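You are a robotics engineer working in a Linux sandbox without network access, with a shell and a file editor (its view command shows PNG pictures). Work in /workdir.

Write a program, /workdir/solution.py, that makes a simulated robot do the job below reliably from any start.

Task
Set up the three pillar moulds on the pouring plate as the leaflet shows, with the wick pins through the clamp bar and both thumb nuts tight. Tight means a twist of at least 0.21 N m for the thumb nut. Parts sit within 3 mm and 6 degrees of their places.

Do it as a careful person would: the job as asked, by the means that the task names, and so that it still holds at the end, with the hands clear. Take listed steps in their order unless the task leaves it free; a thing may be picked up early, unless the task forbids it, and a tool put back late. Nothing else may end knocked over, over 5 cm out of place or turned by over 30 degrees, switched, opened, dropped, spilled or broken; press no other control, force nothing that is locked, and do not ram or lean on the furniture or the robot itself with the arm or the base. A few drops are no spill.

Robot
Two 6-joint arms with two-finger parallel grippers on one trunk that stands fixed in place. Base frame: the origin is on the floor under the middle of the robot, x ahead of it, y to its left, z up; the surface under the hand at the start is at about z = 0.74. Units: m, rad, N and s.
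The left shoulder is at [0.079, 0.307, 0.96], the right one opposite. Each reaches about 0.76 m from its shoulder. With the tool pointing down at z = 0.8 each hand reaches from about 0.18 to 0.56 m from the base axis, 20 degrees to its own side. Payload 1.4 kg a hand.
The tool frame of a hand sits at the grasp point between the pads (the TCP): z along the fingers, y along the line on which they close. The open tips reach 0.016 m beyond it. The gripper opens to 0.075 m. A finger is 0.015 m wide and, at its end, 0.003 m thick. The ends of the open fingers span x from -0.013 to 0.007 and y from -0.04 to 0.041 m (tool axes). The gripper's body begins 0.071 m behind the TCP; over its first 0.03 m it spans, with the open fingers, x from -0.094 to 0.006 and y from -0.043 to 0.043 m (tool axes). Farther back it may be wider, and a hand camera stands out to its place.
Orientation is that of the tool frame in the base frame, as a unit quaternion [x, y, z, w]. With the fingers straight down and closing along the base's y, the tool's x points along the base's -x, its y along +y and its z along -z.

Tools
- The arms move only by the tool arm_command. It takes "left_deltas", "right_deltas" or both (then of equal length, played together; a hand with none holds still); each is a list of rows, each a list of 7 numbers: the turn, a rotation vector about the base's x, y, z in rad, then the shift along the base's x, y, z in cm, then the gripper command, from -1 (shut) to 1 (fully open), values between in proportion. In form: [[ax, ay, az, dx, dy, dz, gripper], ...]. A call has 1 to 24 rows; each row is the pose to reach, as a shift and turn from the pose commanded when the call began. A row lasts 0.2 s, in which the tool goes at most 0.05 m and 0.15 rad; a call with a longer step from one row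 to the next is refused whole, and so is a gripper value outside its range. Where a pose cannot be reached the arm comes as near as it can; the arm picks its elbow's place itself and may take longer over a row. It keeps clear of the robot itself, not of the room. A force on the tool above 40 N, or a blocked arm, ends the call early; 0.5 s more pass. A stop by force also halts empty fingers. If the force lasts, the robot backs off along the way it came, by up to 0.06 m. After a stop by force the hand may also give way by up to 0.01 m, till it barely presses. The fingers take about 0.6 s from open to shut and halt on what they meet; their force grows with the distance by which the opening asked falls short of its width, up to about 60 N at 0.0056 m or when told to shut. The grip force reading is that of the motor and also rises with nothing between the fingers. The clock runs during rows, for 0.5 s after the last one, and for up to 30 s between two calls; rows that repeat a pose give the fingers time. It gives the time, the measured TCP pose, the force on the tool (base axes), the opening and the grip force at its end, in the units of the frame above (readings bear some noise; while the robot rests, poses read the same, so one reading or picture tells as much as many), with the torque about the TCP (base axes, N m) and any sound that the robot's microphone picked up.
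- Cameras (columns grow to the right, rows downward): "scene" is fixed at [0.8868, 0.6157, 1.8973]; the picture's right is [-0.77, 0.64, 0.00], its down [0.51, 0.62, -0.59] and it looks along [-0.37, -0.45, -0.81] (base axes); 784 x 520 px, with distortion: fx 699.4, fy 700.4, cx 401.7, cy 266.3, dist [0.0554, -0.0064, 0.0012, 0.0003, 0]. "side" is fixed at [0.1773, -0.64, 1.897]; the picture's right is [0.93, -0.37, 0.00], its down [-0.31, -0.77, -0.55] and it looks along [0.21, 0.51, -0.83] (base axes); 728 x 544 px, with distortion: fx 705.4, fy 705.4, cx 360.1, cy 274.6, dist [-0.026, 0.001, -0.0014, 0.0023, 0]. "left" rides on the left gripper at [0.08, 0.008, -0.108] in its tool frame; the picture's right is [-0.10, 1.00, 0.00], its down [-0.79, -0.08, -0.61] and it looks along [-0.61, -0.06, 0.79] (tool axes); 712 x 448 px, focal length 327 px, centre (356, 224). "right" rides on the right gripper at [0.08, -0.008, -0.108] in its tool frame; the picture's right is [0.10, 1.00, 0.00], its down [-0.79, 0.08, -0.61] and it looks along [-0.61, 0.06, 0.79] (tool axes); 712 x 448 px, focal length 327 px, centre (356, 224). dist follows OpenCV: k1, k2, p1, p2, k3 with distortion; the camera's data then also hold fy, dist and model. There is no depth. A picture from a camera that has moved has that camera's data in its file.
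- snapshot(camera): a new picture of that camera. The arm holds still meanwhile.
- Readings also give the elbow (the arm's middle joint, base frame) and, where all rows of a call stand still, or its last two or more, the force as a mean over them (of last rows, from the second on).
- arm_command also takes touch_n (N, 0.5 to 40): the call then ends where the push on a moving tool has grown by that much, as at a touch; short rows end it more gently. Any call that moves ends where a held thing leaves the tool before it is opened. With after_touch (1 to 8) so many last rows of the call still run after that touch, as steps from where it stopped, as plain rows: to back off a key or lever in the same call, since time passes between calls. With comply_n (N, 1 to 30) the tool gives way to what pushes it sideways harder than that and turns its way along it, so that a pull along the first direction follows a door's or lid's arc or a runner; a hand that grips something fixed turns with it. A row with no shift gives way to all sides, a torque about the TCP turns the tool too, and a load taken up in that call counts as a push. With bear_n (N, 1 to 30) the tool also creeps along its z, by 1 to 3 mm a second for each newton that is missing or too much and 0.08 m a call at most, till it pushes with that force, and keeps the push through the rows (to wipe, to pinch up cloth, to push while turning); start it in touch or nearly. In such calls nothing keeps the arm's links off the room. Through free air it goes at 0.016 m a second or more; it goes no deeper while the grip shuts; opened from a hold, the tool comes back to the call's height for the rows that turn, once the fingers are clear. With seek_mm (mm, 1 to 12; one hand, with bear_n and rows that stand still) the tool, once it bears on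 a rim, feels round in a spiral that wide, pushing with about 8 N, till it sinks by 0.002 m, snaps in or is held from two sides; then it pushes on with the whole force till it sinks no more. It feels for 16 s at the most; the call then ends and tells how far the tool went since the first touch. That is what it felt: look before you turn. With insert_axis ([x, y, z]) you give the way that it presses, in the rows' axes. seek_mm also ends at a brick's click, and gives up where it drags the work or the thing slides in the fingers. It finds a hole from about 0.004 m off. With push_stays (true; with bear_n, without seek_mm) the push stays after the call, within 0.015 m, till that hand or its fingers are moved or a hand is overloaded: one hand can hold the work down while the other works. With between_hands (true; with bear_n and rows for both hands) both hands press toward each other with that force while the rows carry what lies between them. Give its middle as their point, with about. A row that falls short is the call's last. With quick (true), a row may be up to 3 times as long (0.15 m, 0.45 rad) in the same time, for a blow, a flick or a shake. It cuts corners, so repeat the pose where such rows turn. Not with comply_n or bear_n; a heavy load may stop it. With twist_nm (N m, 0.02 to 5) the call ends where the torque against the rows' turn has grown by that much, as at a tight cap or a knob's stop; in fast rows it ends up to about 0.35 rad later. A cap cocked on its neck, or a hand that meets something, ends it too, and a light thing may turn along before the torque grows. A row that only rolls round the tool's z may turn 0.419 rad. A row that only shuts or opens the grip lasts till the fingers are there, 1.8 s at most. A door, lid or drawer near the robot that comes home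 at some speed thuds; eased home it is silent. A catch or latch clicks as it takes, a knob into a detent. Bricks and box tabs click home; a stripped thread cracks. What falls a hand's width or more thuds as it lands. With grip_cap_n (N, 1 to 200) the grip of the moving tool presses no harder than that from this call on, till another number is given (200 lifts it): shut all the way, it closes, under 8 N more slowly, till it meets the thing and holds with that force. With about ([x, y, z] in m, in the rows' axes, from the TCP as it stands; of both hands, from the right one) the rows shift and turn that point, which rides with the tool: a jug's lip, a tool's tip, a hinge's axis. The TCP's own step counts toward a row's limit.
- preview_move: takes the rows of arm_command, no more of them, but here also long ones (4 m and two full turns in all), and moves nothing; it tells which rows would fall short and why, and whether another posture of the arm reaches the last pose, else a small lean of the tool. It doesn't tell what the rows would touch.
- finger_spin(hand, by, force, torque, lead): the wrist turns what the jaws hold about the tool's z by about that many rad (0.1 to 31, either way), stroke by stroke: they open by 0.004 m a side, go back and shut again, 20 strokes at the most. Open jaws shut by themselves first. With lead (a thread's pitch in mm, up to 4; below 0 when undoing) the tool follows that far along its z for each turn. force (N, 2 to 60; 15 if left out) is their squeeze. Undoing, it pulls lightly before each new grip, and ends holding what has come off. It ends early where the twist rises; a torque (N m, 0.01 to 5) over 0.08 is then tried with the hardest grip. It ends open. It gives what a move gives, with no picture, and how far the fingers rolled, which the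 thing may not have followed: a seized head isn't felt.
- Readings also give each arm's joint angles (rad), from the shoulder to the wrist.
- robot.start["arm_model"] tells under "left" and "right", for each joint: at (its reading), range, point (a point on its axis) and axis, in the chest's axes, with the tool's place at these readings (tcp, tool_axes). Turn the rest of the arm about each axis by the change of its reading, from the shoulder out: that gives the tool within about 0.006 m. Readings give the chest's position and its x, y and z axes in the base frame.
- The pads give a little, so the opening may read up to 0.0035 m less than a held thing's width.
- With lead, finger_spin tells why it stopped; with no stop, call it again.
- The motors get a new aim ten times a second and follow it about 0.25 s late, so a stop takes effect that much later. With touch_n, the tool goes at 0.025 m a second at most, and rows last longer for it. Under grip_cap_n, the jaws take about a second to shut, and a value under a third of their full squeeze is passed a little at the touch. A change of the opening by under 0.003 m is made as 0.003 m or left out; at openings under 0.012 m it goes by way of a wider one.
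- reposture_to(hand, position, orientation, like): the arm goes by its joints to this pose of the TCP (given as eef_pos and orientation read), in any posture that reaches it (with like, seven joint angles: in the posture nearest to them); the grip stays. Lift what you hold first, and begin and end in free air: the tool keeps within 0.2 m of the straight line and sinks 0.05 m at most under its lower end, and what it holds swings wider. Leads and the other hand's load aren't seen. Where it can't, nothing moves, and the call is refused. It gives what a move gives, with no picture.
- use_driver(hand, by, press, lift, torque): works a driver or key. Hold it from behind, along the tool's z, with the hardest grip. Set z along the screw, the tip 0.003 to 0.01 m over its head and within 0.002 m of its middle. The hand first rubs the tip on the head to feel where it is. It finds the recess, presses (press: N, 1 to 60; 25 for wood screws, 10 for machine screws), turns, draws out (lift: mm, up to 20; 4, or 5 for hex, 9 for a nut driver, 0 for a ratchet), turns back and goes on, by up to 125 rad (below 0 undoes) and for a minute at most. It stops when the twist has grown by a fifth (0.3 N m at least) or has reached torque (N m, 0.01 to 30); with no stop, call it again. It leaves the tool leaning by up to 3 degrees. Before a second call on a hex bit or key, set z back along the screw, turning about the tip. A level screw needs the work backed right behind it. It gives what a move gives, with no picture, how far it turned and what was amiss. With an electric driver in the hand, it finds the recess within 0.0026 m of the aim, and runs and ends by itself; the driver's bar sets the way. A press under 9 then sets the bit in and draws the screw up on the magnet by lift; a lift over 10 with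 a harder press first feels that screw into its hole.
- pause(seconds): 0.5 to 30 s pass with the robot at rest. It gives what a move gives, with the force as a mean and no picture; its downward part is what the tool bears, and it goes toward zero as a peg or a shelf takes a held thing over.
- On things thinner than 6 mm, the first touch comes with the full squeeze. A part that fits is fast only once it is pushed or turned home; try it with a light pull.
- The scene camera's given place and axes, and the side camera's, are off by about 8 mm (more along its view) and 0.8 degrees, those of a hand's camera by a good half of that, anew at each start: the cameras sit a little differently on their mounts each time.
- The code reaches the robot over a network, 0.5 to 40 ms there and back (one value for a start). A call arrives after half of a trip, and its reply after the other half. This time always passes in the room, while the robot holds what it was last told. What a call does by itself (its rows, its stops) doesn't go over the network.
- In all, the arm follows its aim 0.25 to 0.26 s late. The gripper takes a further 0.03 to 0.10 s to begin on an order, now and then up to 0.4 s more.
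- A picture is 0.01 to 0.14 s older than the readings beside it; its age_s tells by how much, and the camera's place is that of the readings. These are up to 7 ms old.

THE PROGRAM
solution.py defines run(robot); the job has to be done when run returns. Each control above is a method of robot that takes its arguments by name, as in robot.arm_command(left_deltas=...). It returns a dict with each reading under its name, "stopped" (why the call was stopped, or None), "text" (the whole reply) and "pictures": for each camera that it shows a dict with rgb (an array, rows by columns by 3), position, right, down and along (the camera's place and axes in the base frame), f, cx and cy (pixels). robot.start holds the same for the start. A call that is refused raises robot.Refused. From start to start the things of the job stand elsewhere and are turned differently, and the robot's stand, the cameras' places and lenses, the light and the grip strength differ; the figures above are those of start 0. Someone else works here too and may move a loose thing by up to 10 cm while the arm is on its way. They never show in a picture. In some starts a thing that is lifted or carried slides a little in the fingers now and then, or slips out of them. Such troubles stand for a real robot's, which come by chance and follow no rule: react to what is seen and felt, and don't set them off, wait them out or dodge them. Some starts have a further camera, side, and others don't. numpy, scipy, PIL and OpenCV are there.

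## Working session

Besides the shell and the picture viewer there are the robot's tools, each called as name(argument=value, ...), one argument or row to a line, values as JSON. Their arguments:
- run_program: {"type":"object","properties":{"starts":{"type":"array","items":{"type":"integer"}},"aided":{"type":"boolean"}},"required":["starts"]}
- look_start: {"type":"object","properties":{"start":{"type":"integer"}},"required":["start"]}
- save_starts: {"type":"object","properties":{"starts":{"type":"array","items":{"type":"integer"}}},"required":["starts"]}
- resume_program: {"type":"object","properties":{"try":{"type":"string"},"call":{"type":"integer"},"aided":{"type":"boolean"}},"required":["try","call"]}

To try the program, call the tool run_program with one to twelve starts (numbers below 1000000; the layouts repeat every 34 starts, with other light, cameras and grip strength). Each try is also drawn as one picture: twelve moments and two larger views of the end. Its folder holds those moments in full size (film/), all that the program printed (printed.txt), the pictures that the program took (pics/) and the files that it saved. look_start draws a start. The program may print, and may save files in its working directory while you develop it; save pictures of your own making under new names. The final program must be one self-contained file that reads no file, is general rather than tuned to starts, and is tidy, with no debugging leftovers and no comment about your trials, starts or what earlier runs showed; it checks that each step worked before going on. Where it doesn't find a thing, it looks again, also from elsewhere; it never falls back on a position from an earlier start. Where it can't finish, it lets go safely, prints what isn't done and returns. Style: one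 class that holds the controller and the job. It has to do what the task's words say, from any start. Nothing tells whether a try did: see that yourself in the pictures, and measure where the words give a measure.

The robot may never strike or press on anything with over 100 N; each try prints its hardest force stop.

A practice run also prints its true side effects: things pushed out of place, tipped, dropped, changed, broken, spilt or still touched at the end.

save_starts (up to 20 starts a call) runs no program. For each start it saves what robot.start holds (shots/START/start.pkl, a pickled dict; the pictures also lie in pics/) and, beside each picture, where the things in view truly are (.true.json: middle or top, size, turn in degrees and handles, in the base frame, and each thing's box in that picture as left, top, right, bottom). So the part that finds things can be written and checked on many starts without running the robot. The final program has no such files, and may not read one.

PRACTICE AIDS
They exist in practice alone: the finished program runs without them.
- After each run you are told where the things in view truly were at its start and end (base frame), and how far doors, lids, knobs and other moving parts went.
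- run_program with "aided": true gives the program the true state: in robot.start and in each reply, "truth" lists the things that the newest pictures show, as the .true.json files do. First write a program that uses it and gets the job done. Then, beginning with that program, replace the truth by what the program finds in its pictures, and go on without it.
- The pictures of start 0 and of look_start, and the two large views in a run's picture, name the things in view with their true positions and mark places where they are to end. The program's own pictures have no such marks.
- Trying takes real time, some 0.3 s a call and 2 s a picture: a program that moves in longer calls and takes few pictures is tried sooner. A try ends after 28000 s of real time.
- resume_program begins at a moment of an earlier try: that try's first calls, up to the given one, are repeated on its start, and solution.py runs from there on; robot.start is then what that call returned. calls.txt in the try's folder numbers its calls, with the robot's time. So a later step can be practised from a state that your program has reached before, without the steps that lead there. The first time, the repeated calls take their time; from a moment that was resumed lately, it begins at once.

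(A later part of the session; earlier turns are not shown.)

```bash
cd /workdir; cat src/f_job.py
```

```text
    # ---- Handling ----

    def sight(self, arm, thing):
        """Takes a picture that has to show a thing."""
        self.look(arm)
        if not seen(thing) and not thing.placed:
            self.forget(thing)
        require(seen(thing), f'the {thing.name} is not where it was')

    def approach(self, thing, plan):
        """Brings an open hand to its hold on a part, with two looks on the way."""
        arm, shape = plan.arm, thing.shape

        def target(back):
            return self.where(thing) @ plan.turn @ plan.link @ pose([0, 0, -back])

        require(plan.cost < np.inf, f'the {thing.name} is out of reach')
        arm.grip = min(shape.width + 30, OPEN)
        require(self.reach(arm, target(BACK)), f'the way to the {thing.name} is blocked')
        self.sight(arm, thing)
        require(not self.lost, 'something has been moved')
        arm.grip = plan.opening
        self.glide(arm, target(16))
        self.sight(arm, thing)
        require(self.settle(arm, target(0), PAD[None], .7), f'the hand does not get round the {thing.name}')

    def grasp(self, thing, plan):
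        """Grips a part and lifts it."""
        arm, shape = plan.arm, thing.shape
        self.approach(thing, plan)
        self.jaws(arm, 0, grip_cap_n=10 if shape.soft else 200 if shape.radius > 100 else 40)
        if not (.6 * shape.width if shape.soft else max(shape.width - 4.5, .5)) < arm.opening < shape.width + 2.5:
            self.jaws(arm, plan.opening)
            self.back_off(arm)
            self.forget(thing)
            raise RuntimeError(f'the grip on the {thing.name} failed')
        ideal = inv(plan.link)
        off = gap(ideal, inv(self.where(arm.tool)) @ self.where(thing) @ plan.turn) * [1, 0, 1, 0, 1, 0]
        self.reset(thing, moved(ideal, off), arm.tool, 0)
        self.P[thing.block, thing.block] = self.slack(thing) / 2
        arm.load, arm.held = thing, arm.opening
        self.lift(arm)

    def lift(self, arm):
        """Raises the held part clear of the board or of all that stands on the plate, and lets go where it is stuck."""
        thing, rise = arm.load, 20
        W, T = self.where(thing), self.where(arm.tool)
        if not self.vacant(W[None, :3, 3], 0)[0]:
            way = SEATS[thing.name.split()[-1]]
            rise = np.clip(BOARD + way.height + way.over - W[2, 3], 5, 120)
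        for height in sorted({min(rise, 20), rise}):
            goal = shifted(T, [0, 0, height])
            if self.glide(arm, goal, pace=8, free=False) and gap(self.where(arm.tool), goal)[2] > 13:
                self.release(arm, inv(self.where(self.plate)) @ self.where(thing), self.plate, spread(2, 3, 2, 2))
                raise RuntimeError(f'the {thing.name} is stuck')

    def release(self, arm, T, parent, covariance):
        """Lets go of the held part, which then lies at T in the parent's frame, backs away and looks at it."""
        self.drive(arm, [arm.q], free=False)
        thing, arm.load = arm.load, None
        thing.shape = self.kit[thing.name]
        self.reset(thing, T, parent, covariance)
        self.jaws(arm, thing.shape.width + 6)
        self.back_off(arm)
        self.sight(arm, thing)

    def back_off(self, arm):
        return any(self.glide(arm, self.where(arm.tool) @ pose([0, 0, -back]), pace=12) for back in (BACK, 50, 30, 15))

    def put_down(self, arm, W):
        """Sets the held part on the board at the pose W."""
        thing = arm.load
        turn = self.setting(arm, W, 20)
        require(turn is not None and self.reach(arm, shifted(W @ turn @ inv(thing.T), [0, 0, 20])),
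                f'the {thing.name} cannot be put down')
        self.look(arm)
        T = W @ turn @ inv(thing.T)
        self.glide(arm, T, pace=4, free=False)
        self.press(arm, T, thing.T[:3, 3], 4)
        W = moved(W @ turn, gap(W @ turn, self.where(thing)) * [1, 1, 0, 0, 0, 1])
        self.release(arm, W, None, self.resting(2, 2, W))

    def shift(self, thing, spots, fit=lambda W: True):
        """Takes a part to the first of the poses on the board that a hand gets to and that is fit for what follows."""
        grips = self.grips(thing, self.where(thing), ANY_TILT, 9)[:24]
        for W in spots if grips else ():
            plan = self.plan(thing, grips, W, 20, 8)
            if plan.cost < np.inf and fit(W):
                self.grasp(thing, plan)
                return self.put_down(plan.arm, W)
        raise RuntimeError(f'the {thing.name} is out of reach')

    def lay_aside(self, keep=None):
        """Puts down what the hands hold, unless it has the name keep."""
        for arm in self.arms.values():
            thing = arm.load
            if thing is not None and thing.name != keep:
                W = next((W for W in self.spots(thing, self.where(thing)[:3, 3]) if self.setting(arm, W, 20) is not None), None)
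                require(W is not None, f'there is no room to put the {thing.name} down')
                self.put_down(arm, W)

    def fetch(self, name, seat, over):
        """Picks up a part with a hand that also gets to its seat, by way of other places on the board if need be."""
        def plan_from(W):
            return self.plan(thing, self.grips(thing, W), self.where(self.plate) @ seat, over)

        def helps(W):
            return plan_from(W).cost < np.inf if W[2, 2] > .9 else self.grips(thing, W, -TILTS[4:6])

        for _ in range(3):
            for thing in self.loose(name):
                plan = plan_from(self.where(thing))
                if plan.cost < np.inf:
                    self.grasp(thing, plan)
                    return plan.arm
            self.shift(thing, self.spots(thing, (self.where(self.plate) @ seat)[:3, 3]), helps)
        raise RuntimeError(f'the {name} is out of reach')

    def short_of(self, thing, seat):
        """The shift and turn by which a part is off its seat on the plate."""
        return gap(self.where(self.plate) @ seat, self.where(thing))

    def insert(self, arm, seat, way):
        """Sets the held part into its seat, a pose in the plate's frame, and lets go of it."""
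        thing = arm.load
        turn = self.setting(arm, self.where(self.plate) @ seat, way.over)
        if turn is None:
            self.lay_aside()
            raise RuntimeError(f'the {thing.name} has to be taken anew')
        seat = seat @ turn

        def target(height, aside=0):
            """The tool's pose with the part at a height over its seat; after each miss a little to another side."""
            side = min(thing.tries, 1) * np.array([np.cos(2.4 * thing.tries), np.sin(2.4 * thing.tries)])
            return self.where(self.plate) @ pose([0, aside, 0]) @ seat @ pose([*side, height]) @ inv(thing.T)

        def sight_rack():
            aligned = self.look(arm).aligned
            rack = [t for t in self.things if (t.placed or t is self.plate) and t.score is not None]
            self.plate.astray = not aligned or bool(rack) and not any(map(seen, rack))
            require(not self.plate.astray, 'the plate is not where it was')

        def goes_home():
            for catch in way.catches:
                if way.feel:
                    self.press(arm, target(catch), thing.T[:3, 3], 1.5, way.feel * DEG)
                self.glide(arm, target(max(catch - 11, -1)), pace=3, free=False)
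                self.P[self.plate.block, self.plate.block] += spread(.3, 0, 0, .1)
                if catch > 12 and self.short_of(thing, seat)[2] > catch - 5.5:
                    return False
            if catch > 12:
                self.glide(arm, target(-1), pace=3, free=False)
            if way.force:
                self.press(arm, target(-1), thing.T[:3, 3], way.force, way.rock * (2.5 if thing.shape.sides else 8) * DEG)
            self.look(arm)
            return self.short_of(thing, seat)[2] < way.short

        entry = way.catches[0]
        require(self.reach(arm, target(way.over, way.aside)), 'the way to the plate is blocked')
        sight_rack()
        if thing.shape.flips:
            self.shaken = not self.mishaps and any(pin.score is not None and not seen(pin) for pin in self.bare_pins())
            require(not self.shaken, 'a wick pin does not show')
            for height, aside in ((way.over, way.aside), (way.over, 0), (entry + 14, 0)):
                require(self.glide(arm, target(height, aside)), f'the {thing.name} does not get over its wick pin')
            sight_rack()
        for _ in range(3):
            self.glide(arm, target(entry + 5), pace=5)
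            sight_rack()
            self.settle(arm, target(entry + 2.5), put(thing.T, thing.shape.feet), .6)
            if goes_home():
                break
            thing.tries += 1
            self.lift(arm)
        else:
            self.shaken = True
            self.lay_aside()
            raise RuntimeError(f'the {thing.name} does not go home')
        above = pose([0, 0, max(self.short_of(thing, seat)[2] - 1.5, 0)])
        self.release(arm, seat @ above, self.plate, spread(.7, 1.2, 1.5, 1.5))
        off = self.short_of(thing, seat)
        require(np.linalg.norm(off[:2]) < 3.2 and off[2] < way.short + 1 and np.linalg.norm(off[3:5]) < way.lean * DEG,
                f'the {thing.name} does not sit in its place')
        return thing

    # ---- The nuts ----

    def twist_felt(self, arm, nut):
        """The torque with which the hand at rest turns a nut clockwise."""
        lever = (self.where(arm.tool) - self.where(nut))[:3, 3] / 1000
        return self.reply[arm.hand + '_wrist_torque'][2] + np.cross(lever, self.reply[arm.hand + '_ft_force'])[2]

    def around(self, nut, swing, yaws):
        """The tool's poses on a nut at some headings."""
        return np.array([pose(self.where(nut)[:3, 3] - [0, 0, .5], yaw=yaw) @ swing.link for yaw in yaws])

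    def stroke(self, nut, swing, torque):
        """Turns the gripped nut through one swing, once it is snug in small steps. Returns whether it took the torque."""
        arm, yaw, step = swing.arm, swing.yaws[0], FINE
        for _ in range(60):
            turn = min(step if nut.snug else np.pi, yaw - swing.yaws[-1])
            if turn < DEG:
                break
            yaws = np.linspace(yaw, yaw - turn, 2 + int(turn / STEP - .01))[1:]
            through = self.drive(arm, self.joints_for(arm, self.around(nut, swing, yaws), arm.q)[0], free=False,
                                 **({'twist_nm': SNUG} if turn > FINE else {}))
            require(arm.opening > nut.shape.width - 4, 'the thumb nut slipped out of the grip')
            felt, low = self.twist_felt(arm, nut), nut.T[2, 3] < CLAMPED + 2
            yaw = yaws[-1] if through else yaw + gap(self.around(nut, swing, [yaw])[0], self.where(arm.tool))[5]
            nut.snug |= low and (felt > SNUG or not through)
            if low and felt > torque:
                return True
            step = FINE if felt > .12 or not through else min(2 * step, 4 * STEP)
        return False

    def screw(self, nut, torque, height=-np.inf):
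        """Turns a nut down, stroke by stroke, till it takes the torque or is at the height."""
        swing = self.swing(self.where(nut)[:3, 3])
        require(swing.value > -np.inf, 'a thumb nut is out of reach')
        arm = swing.arm
        arm.grip = nut.shape.width + 12
        require(self.reach(arm, self.around(nut, swing, swing.yaws)[0] @ pose([0, 0, -30])), 'the way to a thumb nut is blocked')
        for _ in range(45):
            self.P[nut.block, nut.block] += spread(0, .6, 0, 0)
            self.sight(arm, nut)
            if nut.T[2, 3] < height:
                break
            require(self.settle(arm, self.around(nut, swing, swing.yaws)[0], PAD[None], 1.2), 'the hand does not get round a thumb nut')
            self.jaws(arm, 0, grip_cap_n=200 if nut.snug else 40)
            try:
                done = self.stroke(nut, swing, torque)
            finally:
                self.jaws(arm, nut.shape.width + 11)
            if done:
                break
            self.drive(arm, self.joints_for(arm, self.around(nut, swing, swing.yaws[-3::-2]), arm.q)[0], quick=True)
        else:
            raise RuntimeError('a thumb nut does not come tight')
        self.back_off(arm)
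        self.sight(arm, nut)

    # ---- The job ----

    def survey(self):
        for arm in self.arms.values():
            arm.mounted = arm.mounted or self.see_fingers(self.view(arm, self.robot.start['pictures'][arm.hand]))
        self.plate = self.plate or self.find_plate()
        self.site = self.where(self.plate)
        self.find(put(self.site, LANE)[0], fallen=False)

    def pull(self, arm, link, W):
        """Pulls the hooked plate to the pose W, harder each time, with a force square to the fingers so that they stay down."""
        toward = -W[:3, 1]
        goal = shifted(W @ link, 8 * toward)
        try:
            for force in np.arange(6, 20, 1.5):
                self.glide(arm, goal, pace=4, free=False, wrench=np.r_[force * goal[:3, 0], 0, 0, 0])
                if gap(self.where(arm.tool), goal)[:3] @ toward < 5:
                    break
        finally:
            self.reset(self.plate, shifted(W, gap(goal, self.where(arm.tool))[:3] * [1, 1, 0]), None, self.resting(10, 5))
            self.plate.astray = True
        self.drive(arm, [arm.q], free=False)

    def draw_plate(self):
        """Draws the plate nearer by its rear edge, where it stands too far off for setting the bar on."""
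        self.lay_aside()
        bar, way = self.loose('clamp bar')[0], SEATS['bar']

        def cost(pull):
            W = self.where(self.plate) @ pose([0, 5 - pull, 0])
            return self.plan(bar, self.grips(bar, W @ pose([0, -115, 0])), W @ pose([0, 0, way.height]), way.over).cost + pull / 40

        if cost(0) < np.inf:
            return
        W = self.where(self.plate) @ pose([0, -min(range(12, 73, 4), key=cost), 0])
        for thing in self.things:
            if thing is not self.plate and apart([carried(W, self.plate.shape.bodies[0][0])], [put(self.where(thing), thing.shape.cloud)]) < 15:
                self.shift(thing, [W @ pose([0, -115, 0])] if thing is bar else self.spots(thing, self.site[:3, 3] - 150 * self.site[:3, 1]))
        plan = self.plan(self.plate, self.grips(self.plate, self.where(self.plate)), W, 0)
        self.approach(self.plate, plan)
        self.pull(plan.arm, plan.link, W)
        self.withdraw()
        self.catch_up()
        require(cost(5) < np.inf, 'the plate stands too far off')

    def depth(self, thing):
        """How far back on the board a thing lies. Those in front are taken first, so that the others can be carried low."""
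        return -np.inf if thing.parent is not None else (inv(self.site) @ self.where(thing))[1, 3]

    def loose(self, name):
        """The parts of a kind that are not yet in place; where there are none, it searches for them."""
        if name in self.missing() and all(t.placed for t in self.things if t.name == name):
            self.find(put(self.site, LANE)[0])
        things = sorted((t for t in self.things if t.name == name and not t.placed), key=self.depth)
        require(things, f'no {name} is to be seen')
        return things

    def mount(self, name, x, what):
        """Puts a part in its place, at x along the plate."""
        way = SEATS[name.split()[-1]]
        under = [t for t in self.things if t.placed and t.shape.soft and abs(t.T[0, 3] - x) < 5]
        seat = under[0].T @ pose([0, 0, 12]) if way.height == 24 else pose([x, 0, way.height])
        self.lay_aside(keep=name)
        arm = next((arm for arm in self.arms.values() if arm.load is not None), None) or self.fetch(name, seat, way.over)
        thing = self.insert(arm, seat, way)
        height = thing.T[2, 3] if name == 'thumb nut' else seat[2, 3]
        self.reset(thing, pose([*seat[:2, 3], height], yaw=heading(thing.T)), self.plate, spread(.2, .05, .05, .5))
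        thing.placed = what

    def tighten(self, x, *limits):
        self.screw(min((t for t in self.things if t.name == 'thumb nut'), key=lambda t: abs(t.T[0, 3] - x)), *limits)

    def steps(self):
        """The steps that are left, in the leaflet's order: what each achieves, and the step."""
        def first(name):
            return min((self.depth(t) for t in self.things if t.name == name), default=0)

        mounts = [(part.format(form), POCKETS[form][2], f'{part.format(form)} at the {form} pocket')
                  for part in ('{} seal', 'wick pin', '{} tube') for form in sorted(POCKETS, key=lambda form: first(part.format(form)))]
        mounts.append(('clamp bar', 0, 'clamp bar on'))
        mounts += [(part, x, f'{part} on the {side} stud') for part in ('collar', 'thumb nut') for side, x in zip(HANDS, STUDS)]
        left, right = STUDS
        steps = [('parts found', self.survey), ('plate within reach', self.draw_plate),
                 *((what, partial(self.mount, name, x, what)) for name, x, what in mounts),
                 ('left nut run down', partial(self.tighten, left, SNUG, CLAMPED + 1.1)),
                 ('right nut run down', partial(self.tighten, right, SNUG)),
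                 ('left nut tight', partial(self.tighten, left, TIGHT)),
                 ('right nut tight', partial(self.tighten, right, TIGHT)),
                 ('left nut checked', partial(self.tighten, left, TIGHT))]
        return [(what, step) for what, step in steps if what not in self.done]

    def advance(self):
        what, step = self.steps()[0]
        step()
        self.done.add(what)

    def withdraw(self):
        """Takes the hands straight away from whatever they are near."""
        for arm in self.arms.values():
            if self.room([self.where(arm.tool)], arm.opening, arm.load, self.surroundings(arm.load))[0] < 15:
                self.back_off(arm) if arm.load is None else self.lift(arm)

    def bare_pins(self):
        """The wick pins that are set and have no tube round them yet."""
        placed = [t for t in self.things if t.placed]
        return [pin for pin in placed if pin.name == 'wick pin'
                and not any(t.shape.flips and abs(t.T[0, 3] - pin.T[0, 3]) < 5 for t in placed)]

    def check_pins(self):
        """Looks whether a wick pin has been knocked out, and has it set again."""
        for pin in self.bare_pins():
            point = self.where(pin)[:3, 3]
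            if not any(self.peer(point, turns) and (pin.score or 0) > SURE for turns in ((-.3, 0, .3), (-1, -.6), (.6, 1))):
                self.done.discard(pin.placed)
                self.forget(pin)

    def catch_up(self):
        """Finds again what has left its place."""
        if self.plate is not None and self.plate.astray:
            self.find_plate_again()
        while self.lost or self.shaken:
            if self.lost:
                near, self.lost = self.lost[-1], []
                self.find(near)
            else:
                self.check_pins()
                self.shaken = False

    def attempt(self, step):
        """Does a step, and after a mishap does it again from a fresh look. Returns the last mishap if it stays undone."""
        trouble = None
        for self.mishaps in range(7):
            try:
                if trouble:
                    self.withdraw()
                self.catch_up()
                return step()
            except (RuntimeError, self.robot.Refused) as error:
                trouble = error
        return trouble

    def let_go(self):
        self.withdraw()
        self.lay_aside()
        for arm in self.arms.values():
            require(self.park(arm), 'an arm cannot get clear')

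    def run(self):
        trouble = None
        while self.steps() and not trouble:
            trouble = self.attempt(self.advance)
        if trouble:
            print(f'Stopped, as {trouble}. Not done:', '; '.join(what for what, _ in self.steps()))
        trouble = self.attempt(self.let_go)
        if trouble:
            print(f'The hands are not clear, as {trouble}.')


def run(robot):
    MouldRack(robot).run()
```

```bash
cd /workdir; cp -r src dev/src_v7; cat dev/fake.py | head -150; export OMP_NUM_THREADS=1; (timeout 560 python3 dev/fake.py 0 6 10 14 28 15 16 17 > /tmp/f1.txt 2>&1 &) ; timeout 560 python3 dev/fake.py 3 30 20 23 1 5 32 18 > /tmp/f2.txt 2>&1; sleep 15; tail -30 /tmp/f1.txt /tmp/f2.txt
```

```text
"""Offline smoke test: perfect kinematics, no pictures."""
import sys,json,glob; sys.path.insert(0,'/workdir/dev')
from t2 import layout
exec(''.join(open(f).read() for f in sorted(glob.glob('/workdir/src/[a-z]_*.py'))))
import collections,inspect
names=collections.Counter(l.split('def ')[1].split('(')[0] for f in sorted(glob.glob('/workdir/src/[b-y]_*.py')) for l in open(f) if l.startswith('    def '))
assert max(names.values())==1,names.most_common(2)
FRICTION*=0; STIFFNESS=STIFFNESS*1e9
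class Robot:
    class Refused(Exception): pass
    def __init__(s,start): s.start=start; s.r={k:v for k,v in start.items() if k!='pictures'}; s.r['stopped']=None; s.n=0; s.low=99
    def reposture_to(s,**k): s.r=dict(s.r,stopped=None); return s.r
    def arm_command(s,left_deltas=None,right_deltas=None,**o):
        m=s.m; hand='left' if left_deltas else 'right'; arm=m.arms[hand]; rows=np.array(left_deltas or right_deltas)
        assert len(rows)<=24 and np.abs(rows[:,6]).max()<=1
        P=np.array([moved(arm.aim,np.r_[10*r[3:6],r[:3]]) for r in rows]); st=gap(np.r_[[arm.aim],P[:-1]],P); k=3 if o.get('quick') else 1
        assert np.linalg.norm(st[:,:3],axis=1).max()<=50*k and np.linalg.norm(st[:,3:],axis=1).max()<=.15*k
        q=arm.q
        for T in P: q,miss=m.backward(arm,T,q,arm.limits,8)
        r=s.r=dict(s.r); T=m.forward(arm,q)[0]
        r[hand+'_eef_pos']=T[:3,3]/1000; r[hand+'_orientation']=Rotation.from_matrix(T[:3,:3]).as_quat(); j=np.zeros(7); j[JOINTS]=q; r[hand+'_joint angles']=j
        w=(rows[-1,6]+1)/2*OPEN; r[hand+'_wrist_torque']=[0,0,0]; r[hand+'_ft_force']=[0,0,0]
        r[hand+'_finger_force']=5
        if w<1:
            p=put(T,PAD[None])[0]; t=arm.load or m.aimed; w=t.shape.width-.5
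            if t.placed and t.name=='thumb nut':
                t.T[2,3]+=gap(arm.reading,T)[5]*1.25/2/np.pi; r[hand+'_wrist_torque']=[0,0,max(0,(130.2-t.T[2,3])*2)]
                if 'twist_nm' in o and t.T[2,3]<130.1: t.T[2,3]=130.1; r['stopped']='the torque grew'
                else: r['stopped']=None
        else: r['stopped']=None
        r[hand+'_width']=w/1000; r['time_s']=round(r['time_s']+.2*len(rows)+.5,1); s.n+=1
        return r
class Fake(Base):
    def look(s,arm):
        for t in s.things: t.score=1.
        return Record(aligned=True)
    def survey(s): pass
    def screw(s,nut,*a): s.aimed=nut; super().screw(nut,*a)
    def approach(s,t,p):
        s.aimed=t
        s.log.append(f"{t.name[0]}{t.name.split()[-1][0]}{p.arm.hand[0].upper()}{np.arctan2(p.link[0,2],-p.link[2,2])/DEG:.0f}" if p.cost<np.inf else 'INF'); super().approach(t,p)
    def swing(s,p):
        w=super().swing(p); s.log.append(f"~{w.arm.hand[0].upper()}{np.arccos(-w.link[2,2])/DEG:.0f}/{np.ptp(w.yaws)/DEG:.0f}"); return w
    def attempt(s,step):
        def logged():
            try: return step()
            except RuntimeError as e: s.log.append(f'<<{e}>>'); raise
        return super().attempt(logged)
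def world(k,cls=Fake):
    s0=pickle.load(open(f'/workdir/shots/{k}/start.pkl','rb'))
    tr=sum((json.load(open(f))['things'] for f in glob.glob(f'/workdir/shots/{k}/pics/*.true.json')),[])
    r=Robot(s0); m=r.m=cls(r); m.log=[]
    for n,T in layout(tr):
        if n=='board': continue
        if n=='clamp bar':
            b=[t for t in tr if t['name']==n]
            if b: T=pose([*(1000*np.array(b[0]['centre'][:2])),751],yaw=b[0]['yaw']*DEG)
        t=m.add_thing(NM(n),T,m.resting(30,20))
    m.plate=m.things[0]; m.site=m.where(m.plate)
    return m
if __name__=='__main__':
  for k in [int(a) for a in sys.argv[1:]] or range(34):
    m=world(k); t0=time.time(); m.run()
    print(k,m.site[:2,3].round(),'pull',round(np.linalg.norm((m.site-m.where(m.plate))[:2,3])),'calls',m.robot.n,'t',m.reply['time_s'],'cpu',round(time.time()-t0),' '.join(m.log),flush=True)tail: option used in invalid context -- 3
```

```bash
cd /workdir; cat /tmp/f1.txt; echo ----; cat /tmp/f2.txt; pgrep -af fake.py
```

```text
0 [514.  45.] pull 0 calls 337 t 680.9 cpu 32 rsL20 hsL50 ssL30 wpL10 wpL20 wpL30 htL40 stR30 rtR40 cbL30 ccL40 ccR20 tnR50 tnR20 ~L10/150 ~R30/120 ~L10/150 ~R30/120 ~L10/150
6 [551. 145.] pull 60 calls 354 t 712.0 cpu 39 cbL0 ppL0 rsL0 hsL0 ssL20 wpL0 wpL10 wpL30 htL10 stL30 rtL50 cbL0 ccL30 ccR30 tnL50 tnR30 ~L10/150 ~L30/120 ~L10/150 ~L30/120 ~L10/150
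10 [557. 148.] pull 64 calls 343 t 691.7 cpu 37 ppL0 rsL0 hsL0 ssL20 wpL0 wpL10 wpL30 htL10 stL30 rtL50 cbL0 ccL20 ccR30 tnL50 tnR30 ~L10/150 ~L30/120 ~L10/150 ~L30/120 ~L10/150
14 [563.  41.] pull 40 calls 352 t 697.0 cpu 39 ppL0 rsL20 hsL50 ssL30 wpL10 wpL20 wpL30 htL40 stR30 rtR40 cbL30 ccL50 ccR20 tnR50 tnR20 ~L20/120 ~R30/120 ~L20/120 ~R30/120 ~L20/120
28 [508.  80.] pull 0 calls 340 t 699.6 cpu 32 rsL10 hsL50 ssL20 wpL10 wpL20 wpL20 htL40 stR40 rtR40 cbL30 ccL40 ccR20 tnL50 tnR20 ~L10/150 ~R30/120 ~L10/150 ~R30/120 ~L10/150
15 [565. 198.] pull 64 calls 340 t 670.4 cpu 38 ppL0 rsL0 hsL0 ssL30 wpL10 wpL20 wpL30 htL10 stL30 rtL40 cbL0 ccL20 ccL30 tnL40 tnR30 ~L10/150 ~L20/120 ~L10/150 ~L20/120 ~L10/150
16 [552. 281.] pull 48 calls 348 t 671.6 cpu 38 cbL0 ppL0 rsL0 hsL0 ssL30 wpL10 wpL20 wpL30 htL10 stL20 rtL30 cbL0 ccL10 ccL20 tnL30 tnL40 ~L10/150 ~L20/120 ~L10/150 ~L10/150 ~L10/150
17 [553. 275.] pull 48 calls 347 t 671.5 cpu 37 cbL0 ppL0 rsL0 hsL0 ssL30 wpL10 wpL20 wpL40 htL10 stL20 rtL30 cbL0 ccL10 ccL20 tnL30 tnL40 ~L10/150 ~L20/120 ~L10/150 ~L10/150 ~L10/150
----
3 [417. 254.] pull 0 calls 324 t 648.4 cpu 33 rsL0 hsL0 ssL0 wpL0 wpL0 wpL10 htL0 stL0 rtL10 cbL0 ccL0 ccL10 tnL10 tnL20 ~L0/150 ~L0/150 ~L0/150 ~L0/150 ~L0/150
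30 [413. 254.] pull 0 calls 322 t 645.6 cpu 31 rsL0 hsL0 ssL0 wpL0 wpL0 wpL10 htL0 stL0 rtL10 cbL0 ccL0 ccL0 tnL10 tnL20 ~L0/150 ~L0/150 ~L0/150 ~L0/150 ~L0/150
20 [465. 139.] pull 0 calls 341 t 692.1 cpu 29 rsL0 hsL0 ssL10 wpL0 wpL0 wpL20 htL10 stL20 rtL30 cbL0 ccL20 ccR20 tnL30 tnR20 ~L0/150 ~L20/120 ~L0/150 ~L20/120 ~L0/150
23 [565. 294.] pull 60 calls 341 t 678.9 cpu 40 cbL0 ppL0 rsL0 hsL50 ssL30 wpL10 wpL20 wpL40 htL10 stL20 rtL30 cbL0 ccL20 ccL20 tnL30 tnL40 ~L10/150 ~L10/150 ~L10/150 ~L10/150 ~L10/150
1 [558. 180.] pull 60 calls 342 t 674.8 cpu 38 ppL0 rsL0 hsL0 ssL20 wpL0 wpL10 wpL30 htL10 stL30 rtL40 cbL0 ccL20 ccL30 tnL40 tnR30 ~L10/150 ~L30/120 ~L10/150 ~L30/120 ~L10/150
5 [560. 183.] pull 60 calls 342 t 674.6 cpu 35 ppL0 rsL0 hsL0 ssL20 wpL0 wpL10 wpL30 htL10 stL30 rtL40 cbL0 ccL20 ccL30 tnL40 tnR30 ~L10/150 ~L30/120 ~L10/150 ~L30/120 ~L10/150
32 [508. 280.] pull 12 calls 329 t 656.7 cpu 35 ppL0 rsL0 hsL0 ssL20 wpL0 wpL10 wpL30 htL10 stL20 rtL20 cbL0 ccL10 ccL20 tnL20 tnL30 ~L10/150 ~L10/150 ~L10/150 ~L10/150 ~L10/150
18 [510. 275.] pull 12 calls 341 t 679.3 cpu 37 cbL0 ppL0 rsL0 hsL0 ssL20 wpL0 wpL10 wpL30 htL10 stL20 rtL20 cbL0 ccL10 ccL20 tnL20 tnL30 ~L10/150 ~L10/150 ~L10/150 ~L10/150 ~L10/150
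```

```bash
cd /workdir; cat src/z_dev.py | cut -c1-220; cat dev/resume.txt; dev/mk.sh dev/x2.py; cat dev/g2.py | head -40
```

```text
import time, pickle, os, traceback
np.set_printoptions(precision=2, suppress=True, linewidth=220)
NM = lambda n: n.replace(' mould', '').replace('pouring ', '').replace('nylon ', '')
Base = MouldRack
say = print


def print(*a, **k):
    if os.getcwd() == '/workdir':
        return say(*a, **k)
    with open('log.txt', 'a') as f:
        say(*a, file=f)


class Dev(Base):
    calls = 0

    def __init__(self, robot):
        super().__init__(robot)
        self.note(robot.start)

    def note(self, r):
        self.now = r.get('truth') or []

    def command(self, arm, aims, **k):
        self.calls += 1
        try:
            return super().command(arm, aims, **k)
        finally:
            ex = {a: b for a, b in self.reply.items() if 'reach' in a or 'sound' in a}
            if self.reply['stopped'] or ex:
                print('   !', self.calls, self.reply['time_s'], self.reply['stopped'], ex, self.where(arm.tool)[:3, 3].round(), round(arm.opening, 1))

    def anchor(self, arm):
        self.calls += 1
        print('  ANCHOR', self.calls)
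        super().anchor(arm)

    def picture(self, arm):
        r = self.robot.snapshot(camera=arm.hand)
        self.calls += 1
        self.note(r)
        if os.path.exists('/workdir/dev/dump'):
            self.dump(f'lk_{self.calls}.pkl', hand=arm.hand, shot=r['pictures'][arm.hand], truth=self.now)
        return r['pictures'][arm.hand]

    def study(self, view):
        t0, arm = time.process_time(), view.arm
        C0 = self.where(arm.camera)
        L0 = arm.load and arm.load.T
        things = list(self.things)
        aligned = super().study(view)
        d = gap(C0, self.where(arm.camera))
        slid = '' if arm.load is None else f' slid {gap(L0, arm.load.T)[:3].round(1)} {(gap(L0, arm.load.T)[3:] / DEG).round(1)}'
        print(f"  look {self.calls} {arm.hand} t={self.reply['time_s']}{'' if aligned else ' UNALIGNED'}", d[:3].round(1), (d[3:] / DEG).round(1),
              ' '.join(f"{t.name[0]}{t.name.split()[-1][:2]}{t.score:.2f}" for t in things if t.score is not None), round(time.process_time() - t0, 1), slid)
        return aligned

    def adopt(self, view, finds):
        print('  finds', [(f.name, round(float(f.fit.score), 2), (self.where(view.arm.camera) @ f.seen)[:2, 3].round().tolist()) for f in sorted(finds, key=lambda f: -f.fit.score)], round(time.process_time()))
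        super().adopt(view, finds)

    def forget(self, thing):
        print('  FORGET', thing.name, self.where(thing)[:3, 3].round(), thing.score)
        super().forget(thing)

    def compare(self, things=None):
        for t in things or self.things:
            W = self.where(t)
            c = put(W, t.shape.middle)[0]
            cands = [x for x in self.now if NM(x['name']) == t.name]
            if cands:
                x = min(cands, key=lambda x: np.linalg.norm(1000 * np.array(x['centre']) - c))
                pl = [p for p in self.now if NM(p['name']) == 'plate']
                rel = pl and put(inv(pose([*(1000 * np.array(pl[0]['centre'][:2])), BOARD], yaw=heading(self.where(self.plate)))), 1000 * np.array([x['centre']]))[0].round(1)
                print('   cmp', t.name, c.round(1), (c - 1000 * np.array(x['centre'])).round(1), round(heading(W) / DEG, 1), x.get('yaw'), 'tilt', x.get('tilt'), 'rel', rel)

    def dump(self, name, **more):
        nodes = [t for t in self.nodes if hasattr(t, 'shape')]
        shapes = [t.shape for t in nodes]
        for t in nodes:
            t.shape = None if t.shape is self.kit[t.name] else t.shape
        d = {k: v for k, v in self.__dict__.items() if k not in ('robot', 'kit')}
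        d['reply'] = {k: v for k, v in self.reply.items() if k != 'pictures'}
        pickle.dump({**d, **more}, open(name, 'wb'))
        for t, shape in zip(nodes, shapes):
            t.shape = shape

    def save(self, stage):
        self.stage = stage
        self.dump(f'ck_{self.calls}.pkl')
        print(f'CHECKPOINT stage {stage} call {self.calls} t={self.reply["time_s"]} cpu={time.process_time():.0f} clock={time.strftime("%H:%M:%S")}')

    @classmethod
    def load(cls, name, robot=None):
        m = cls.__new__(cls)
        m.__dict__.update(pickle.load(open(name, 'rb')))
        m.robot, m.kit, m.mishaps = robot, kit(), 0
        if 'picture' in m.__dict__:
            m.shot = m.__dict__.pop('picture')
        for t in m.nodes:
            if hasattr(t, 'shape'):
                t.tries = getattr(t, 'tries', 0)
                t.shape = t.shape or m.kit[t.name]
                t.shape.flips, t.shape.leans = m.kit[t.name].flips, m.kit[t.name].leans
        if not hasattr(m, 'done'):
            m.done, m.shaken = {'parts found', 'plate within reach'}, False
            for t in m.things:
                if t.placed:
                    x = t.T[0, 3]
                    t.placed = 'clamp bar on' if t.name == 'clamp bar' else f"{t.name} on the {HANDS[int(x > 0)]} stud" if abs(x) > 100 else f"{t.name} at the {list(POCKETS)[round(x / 78) + 1]} pocket"
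                    m.done.add(t.placed)
        return m

    @classmethod
    def start(cls, robot):
        if robot.start.get('time_s', 0) == 0 and 'arm_model' in robot.start:
            m = cls(robot)
            m.stage = 0
            return m
        return cls.load(open('/workdir/dev/resume.txt').read().strip(), robot)

    def settle(self, arm, T, points, *a):
        n = self.calls
        ok = super().settle(arm, T, points, *a)
        if not ok or self.calls - n > 3:
            print('  settle', ok, self.calls - n, (put(self.where(arm.tool), points) - put(T, points)).round(1).tolist(), 'sag', (1000 * arm.sag).round(), 'fr', (1000 * arm.friction).round())
        return ok

    def jaws(self, arm, opening, **k):
        super().jaws(arm, opening, **k)
        if k:
            print('  jaws', round(arm.opening, 1), self.reply[arm.hand + '_finger_force'])

    def approach(self, thing, plan):
        if plan.cost < np.inf:
            print(' grasp', thing.name, round(plan.cost, 1), plan.arm.hand, round(np.arctan2(plan.link[0, 2], -plan.link[2, 2]) / DEG))
        super().approach(thing, plan)

    def draw_plate(self):
        self.chatty = True
        try:
            super().draw_plate()
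        finally:
            self.chatty = False
            self.compare()

    def glide(self, arm, T, **k):
        done = super().glide(arm, T, **k)
        if getattr(self, 'chatty', 0) and 'wrench' in k:
            print('   pull', k['wrench'][:3].round(), gap(self.where(arm.tool), T)[:3].round(1), (gap(self.where(arm.tool), T)[3:] / DEG).round(1), self.reply[arm.hand + '_ft_force'])
        return done

    def short_of(self, thing, seat):
        off = super().short_of(thing, seat)
        print('    off', off[:3].round(1), (off[3:] / DEG).round(1), [self.reply[h + '_ft_force'] for h in HANDS if self.arms[h].load is thing])
        return off

    def release(self, arm, *a):
        thing = arm.load
        try:
            super().release(arm, *a)
        finally:
            self.compare([thing])

    def twist_felt(self, arm, nut):
        tq = super().twist_felt(arm, nut)
        print(f'    twist {tq:.2f} yaw {heading(self.where(arm.tool)) / DEG:.0f} h {nut.T[2, 3] - CLAMPED:.1f}', self.reply[arm.hand + '_ft_force'], round(arm.opening, 1),
              [(x['centre'][2], x.get('yaw')) for x in self.now if x['name'][-3:] == 'nut'])
        return tq

    def swing(self, point):
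        s = super().swing(point)
        print(' swing', s.arm.hand, round(s.value, 1), (s.yaws[[0, -1]] / DEG).round(), round(np.arccos(-s.link[2, 2]) / DEG))
        return s

    def attempt(self, step):
        def logged():
            try:
                return step()
            except Exception as e:
                print(' TROUBLE', self.calls, self.reply['time_s'], repr(e))
                say('TROUBLE', self.calls, str(e)[:60])
                open('truth.txt', 'a').write(f"{self.calls} {[(NM(x['name']), x['centre'], x.get('tilt')) for x in self.now]}\n")
                self.dump(f'tr_{self.calls}.pkl')
                raise
        return super().attempt(logged)

    def advance(self):
        print('STEP', len(self.done), self.steps()[0][0])
        self.stage = len(self.done)
        super().advance()

    def confirm(self, finds):
        print('  fallen', [(f.name, round(float(f.merit), 2), put(inv(self.site) @ f.W, self.kit[f.name].middle)[0].round().tolist(), round(np.arccos(f.W[2, 2]) / DEG)) for f in sorted(finds, key=lambda f: -f.merit)[:4]]
        super().confirm(finds)

    def shows(self, thing):
        ok = super().shows(thing)
        print('  confirmed' if ok else '  refuted', thing.name, round(np.arccos(self.where(thing)[2, 2]) / DEG))
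        self.compare([thing])
        return ok

    def go(self, last=99):
        while self.steps() and len(self.done) <= last:
            trouble = self.attempt(self.advance)
            if trouble:
                print('FAILED', self.steps()[0][0], trouble)
                say('FAILED', self.steps()[0][0], trouble)
                break
            self.save(len(self.done))
        print('let go', self.attempt(self.let_go), self.reply['time_s'])
/workdir/runs/044_start10/ck_273.pkl
import glob,re,collections,numpy as np
big=[];offs=collections.defaultdict(list)
for f in sorted(glob.glob('/workdir/runs/04[4-9]*/log.txt')):
    L=open(f).read().split('\n'); inj=any(l.startswith('DROP') for l in L); cur=None; first=False
    for i,l in enumerate(L):
        if l.startswith(' grasp'): cur=' '.join(l.split()[1:3]); first=True
        m=re.search(r'slid \[([^]]*)\] \[([^]]*)\]',l)
        if m:
            v=np.array(m[1].split(),float); r=np.array(m[2].split(),float)
            if np.linalg.norm(v)>4.5 and first: print(f.split('/')[3],'inj' if inj else '',l.split()[1],cur,v,r)
            first=False
        if l.startswith('   cmp') and i+1<len(L) and L[i+1].startswith('    off') and 'rel' in l:
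            name=' '.join(l.split()[1:3]); rel=re.search(r'rel \[([^]]*)\]',l)
            o=re.search(r'off \[([^]]*)\] \[([^]]*)\]',L[i+1])
            if rel: offs[name.split()[0] if 'collar' in name else name].append(np.r_[np.array(o[1].split(),float),np.array(o[2].split(),float),np.array(rel[1].split(),float)])
np.set_printoptions(precision=1,suppress=True,linewidth=200)
for k,v in offs.items():
    v=np.array(v); print(k,len(v),'z',np.percentile(v[:,2],[0,5,50,95,100]),'xy',np.percentile(np.hypot(v[:,0],v[:,1]),[50,95,100]),'lean',np.percentile(np.hypot(v[:,3],v[:,4]),[50,95,100]),'true z',collections.Counter(v[:,8].round().tolist()).most_common(5))
```

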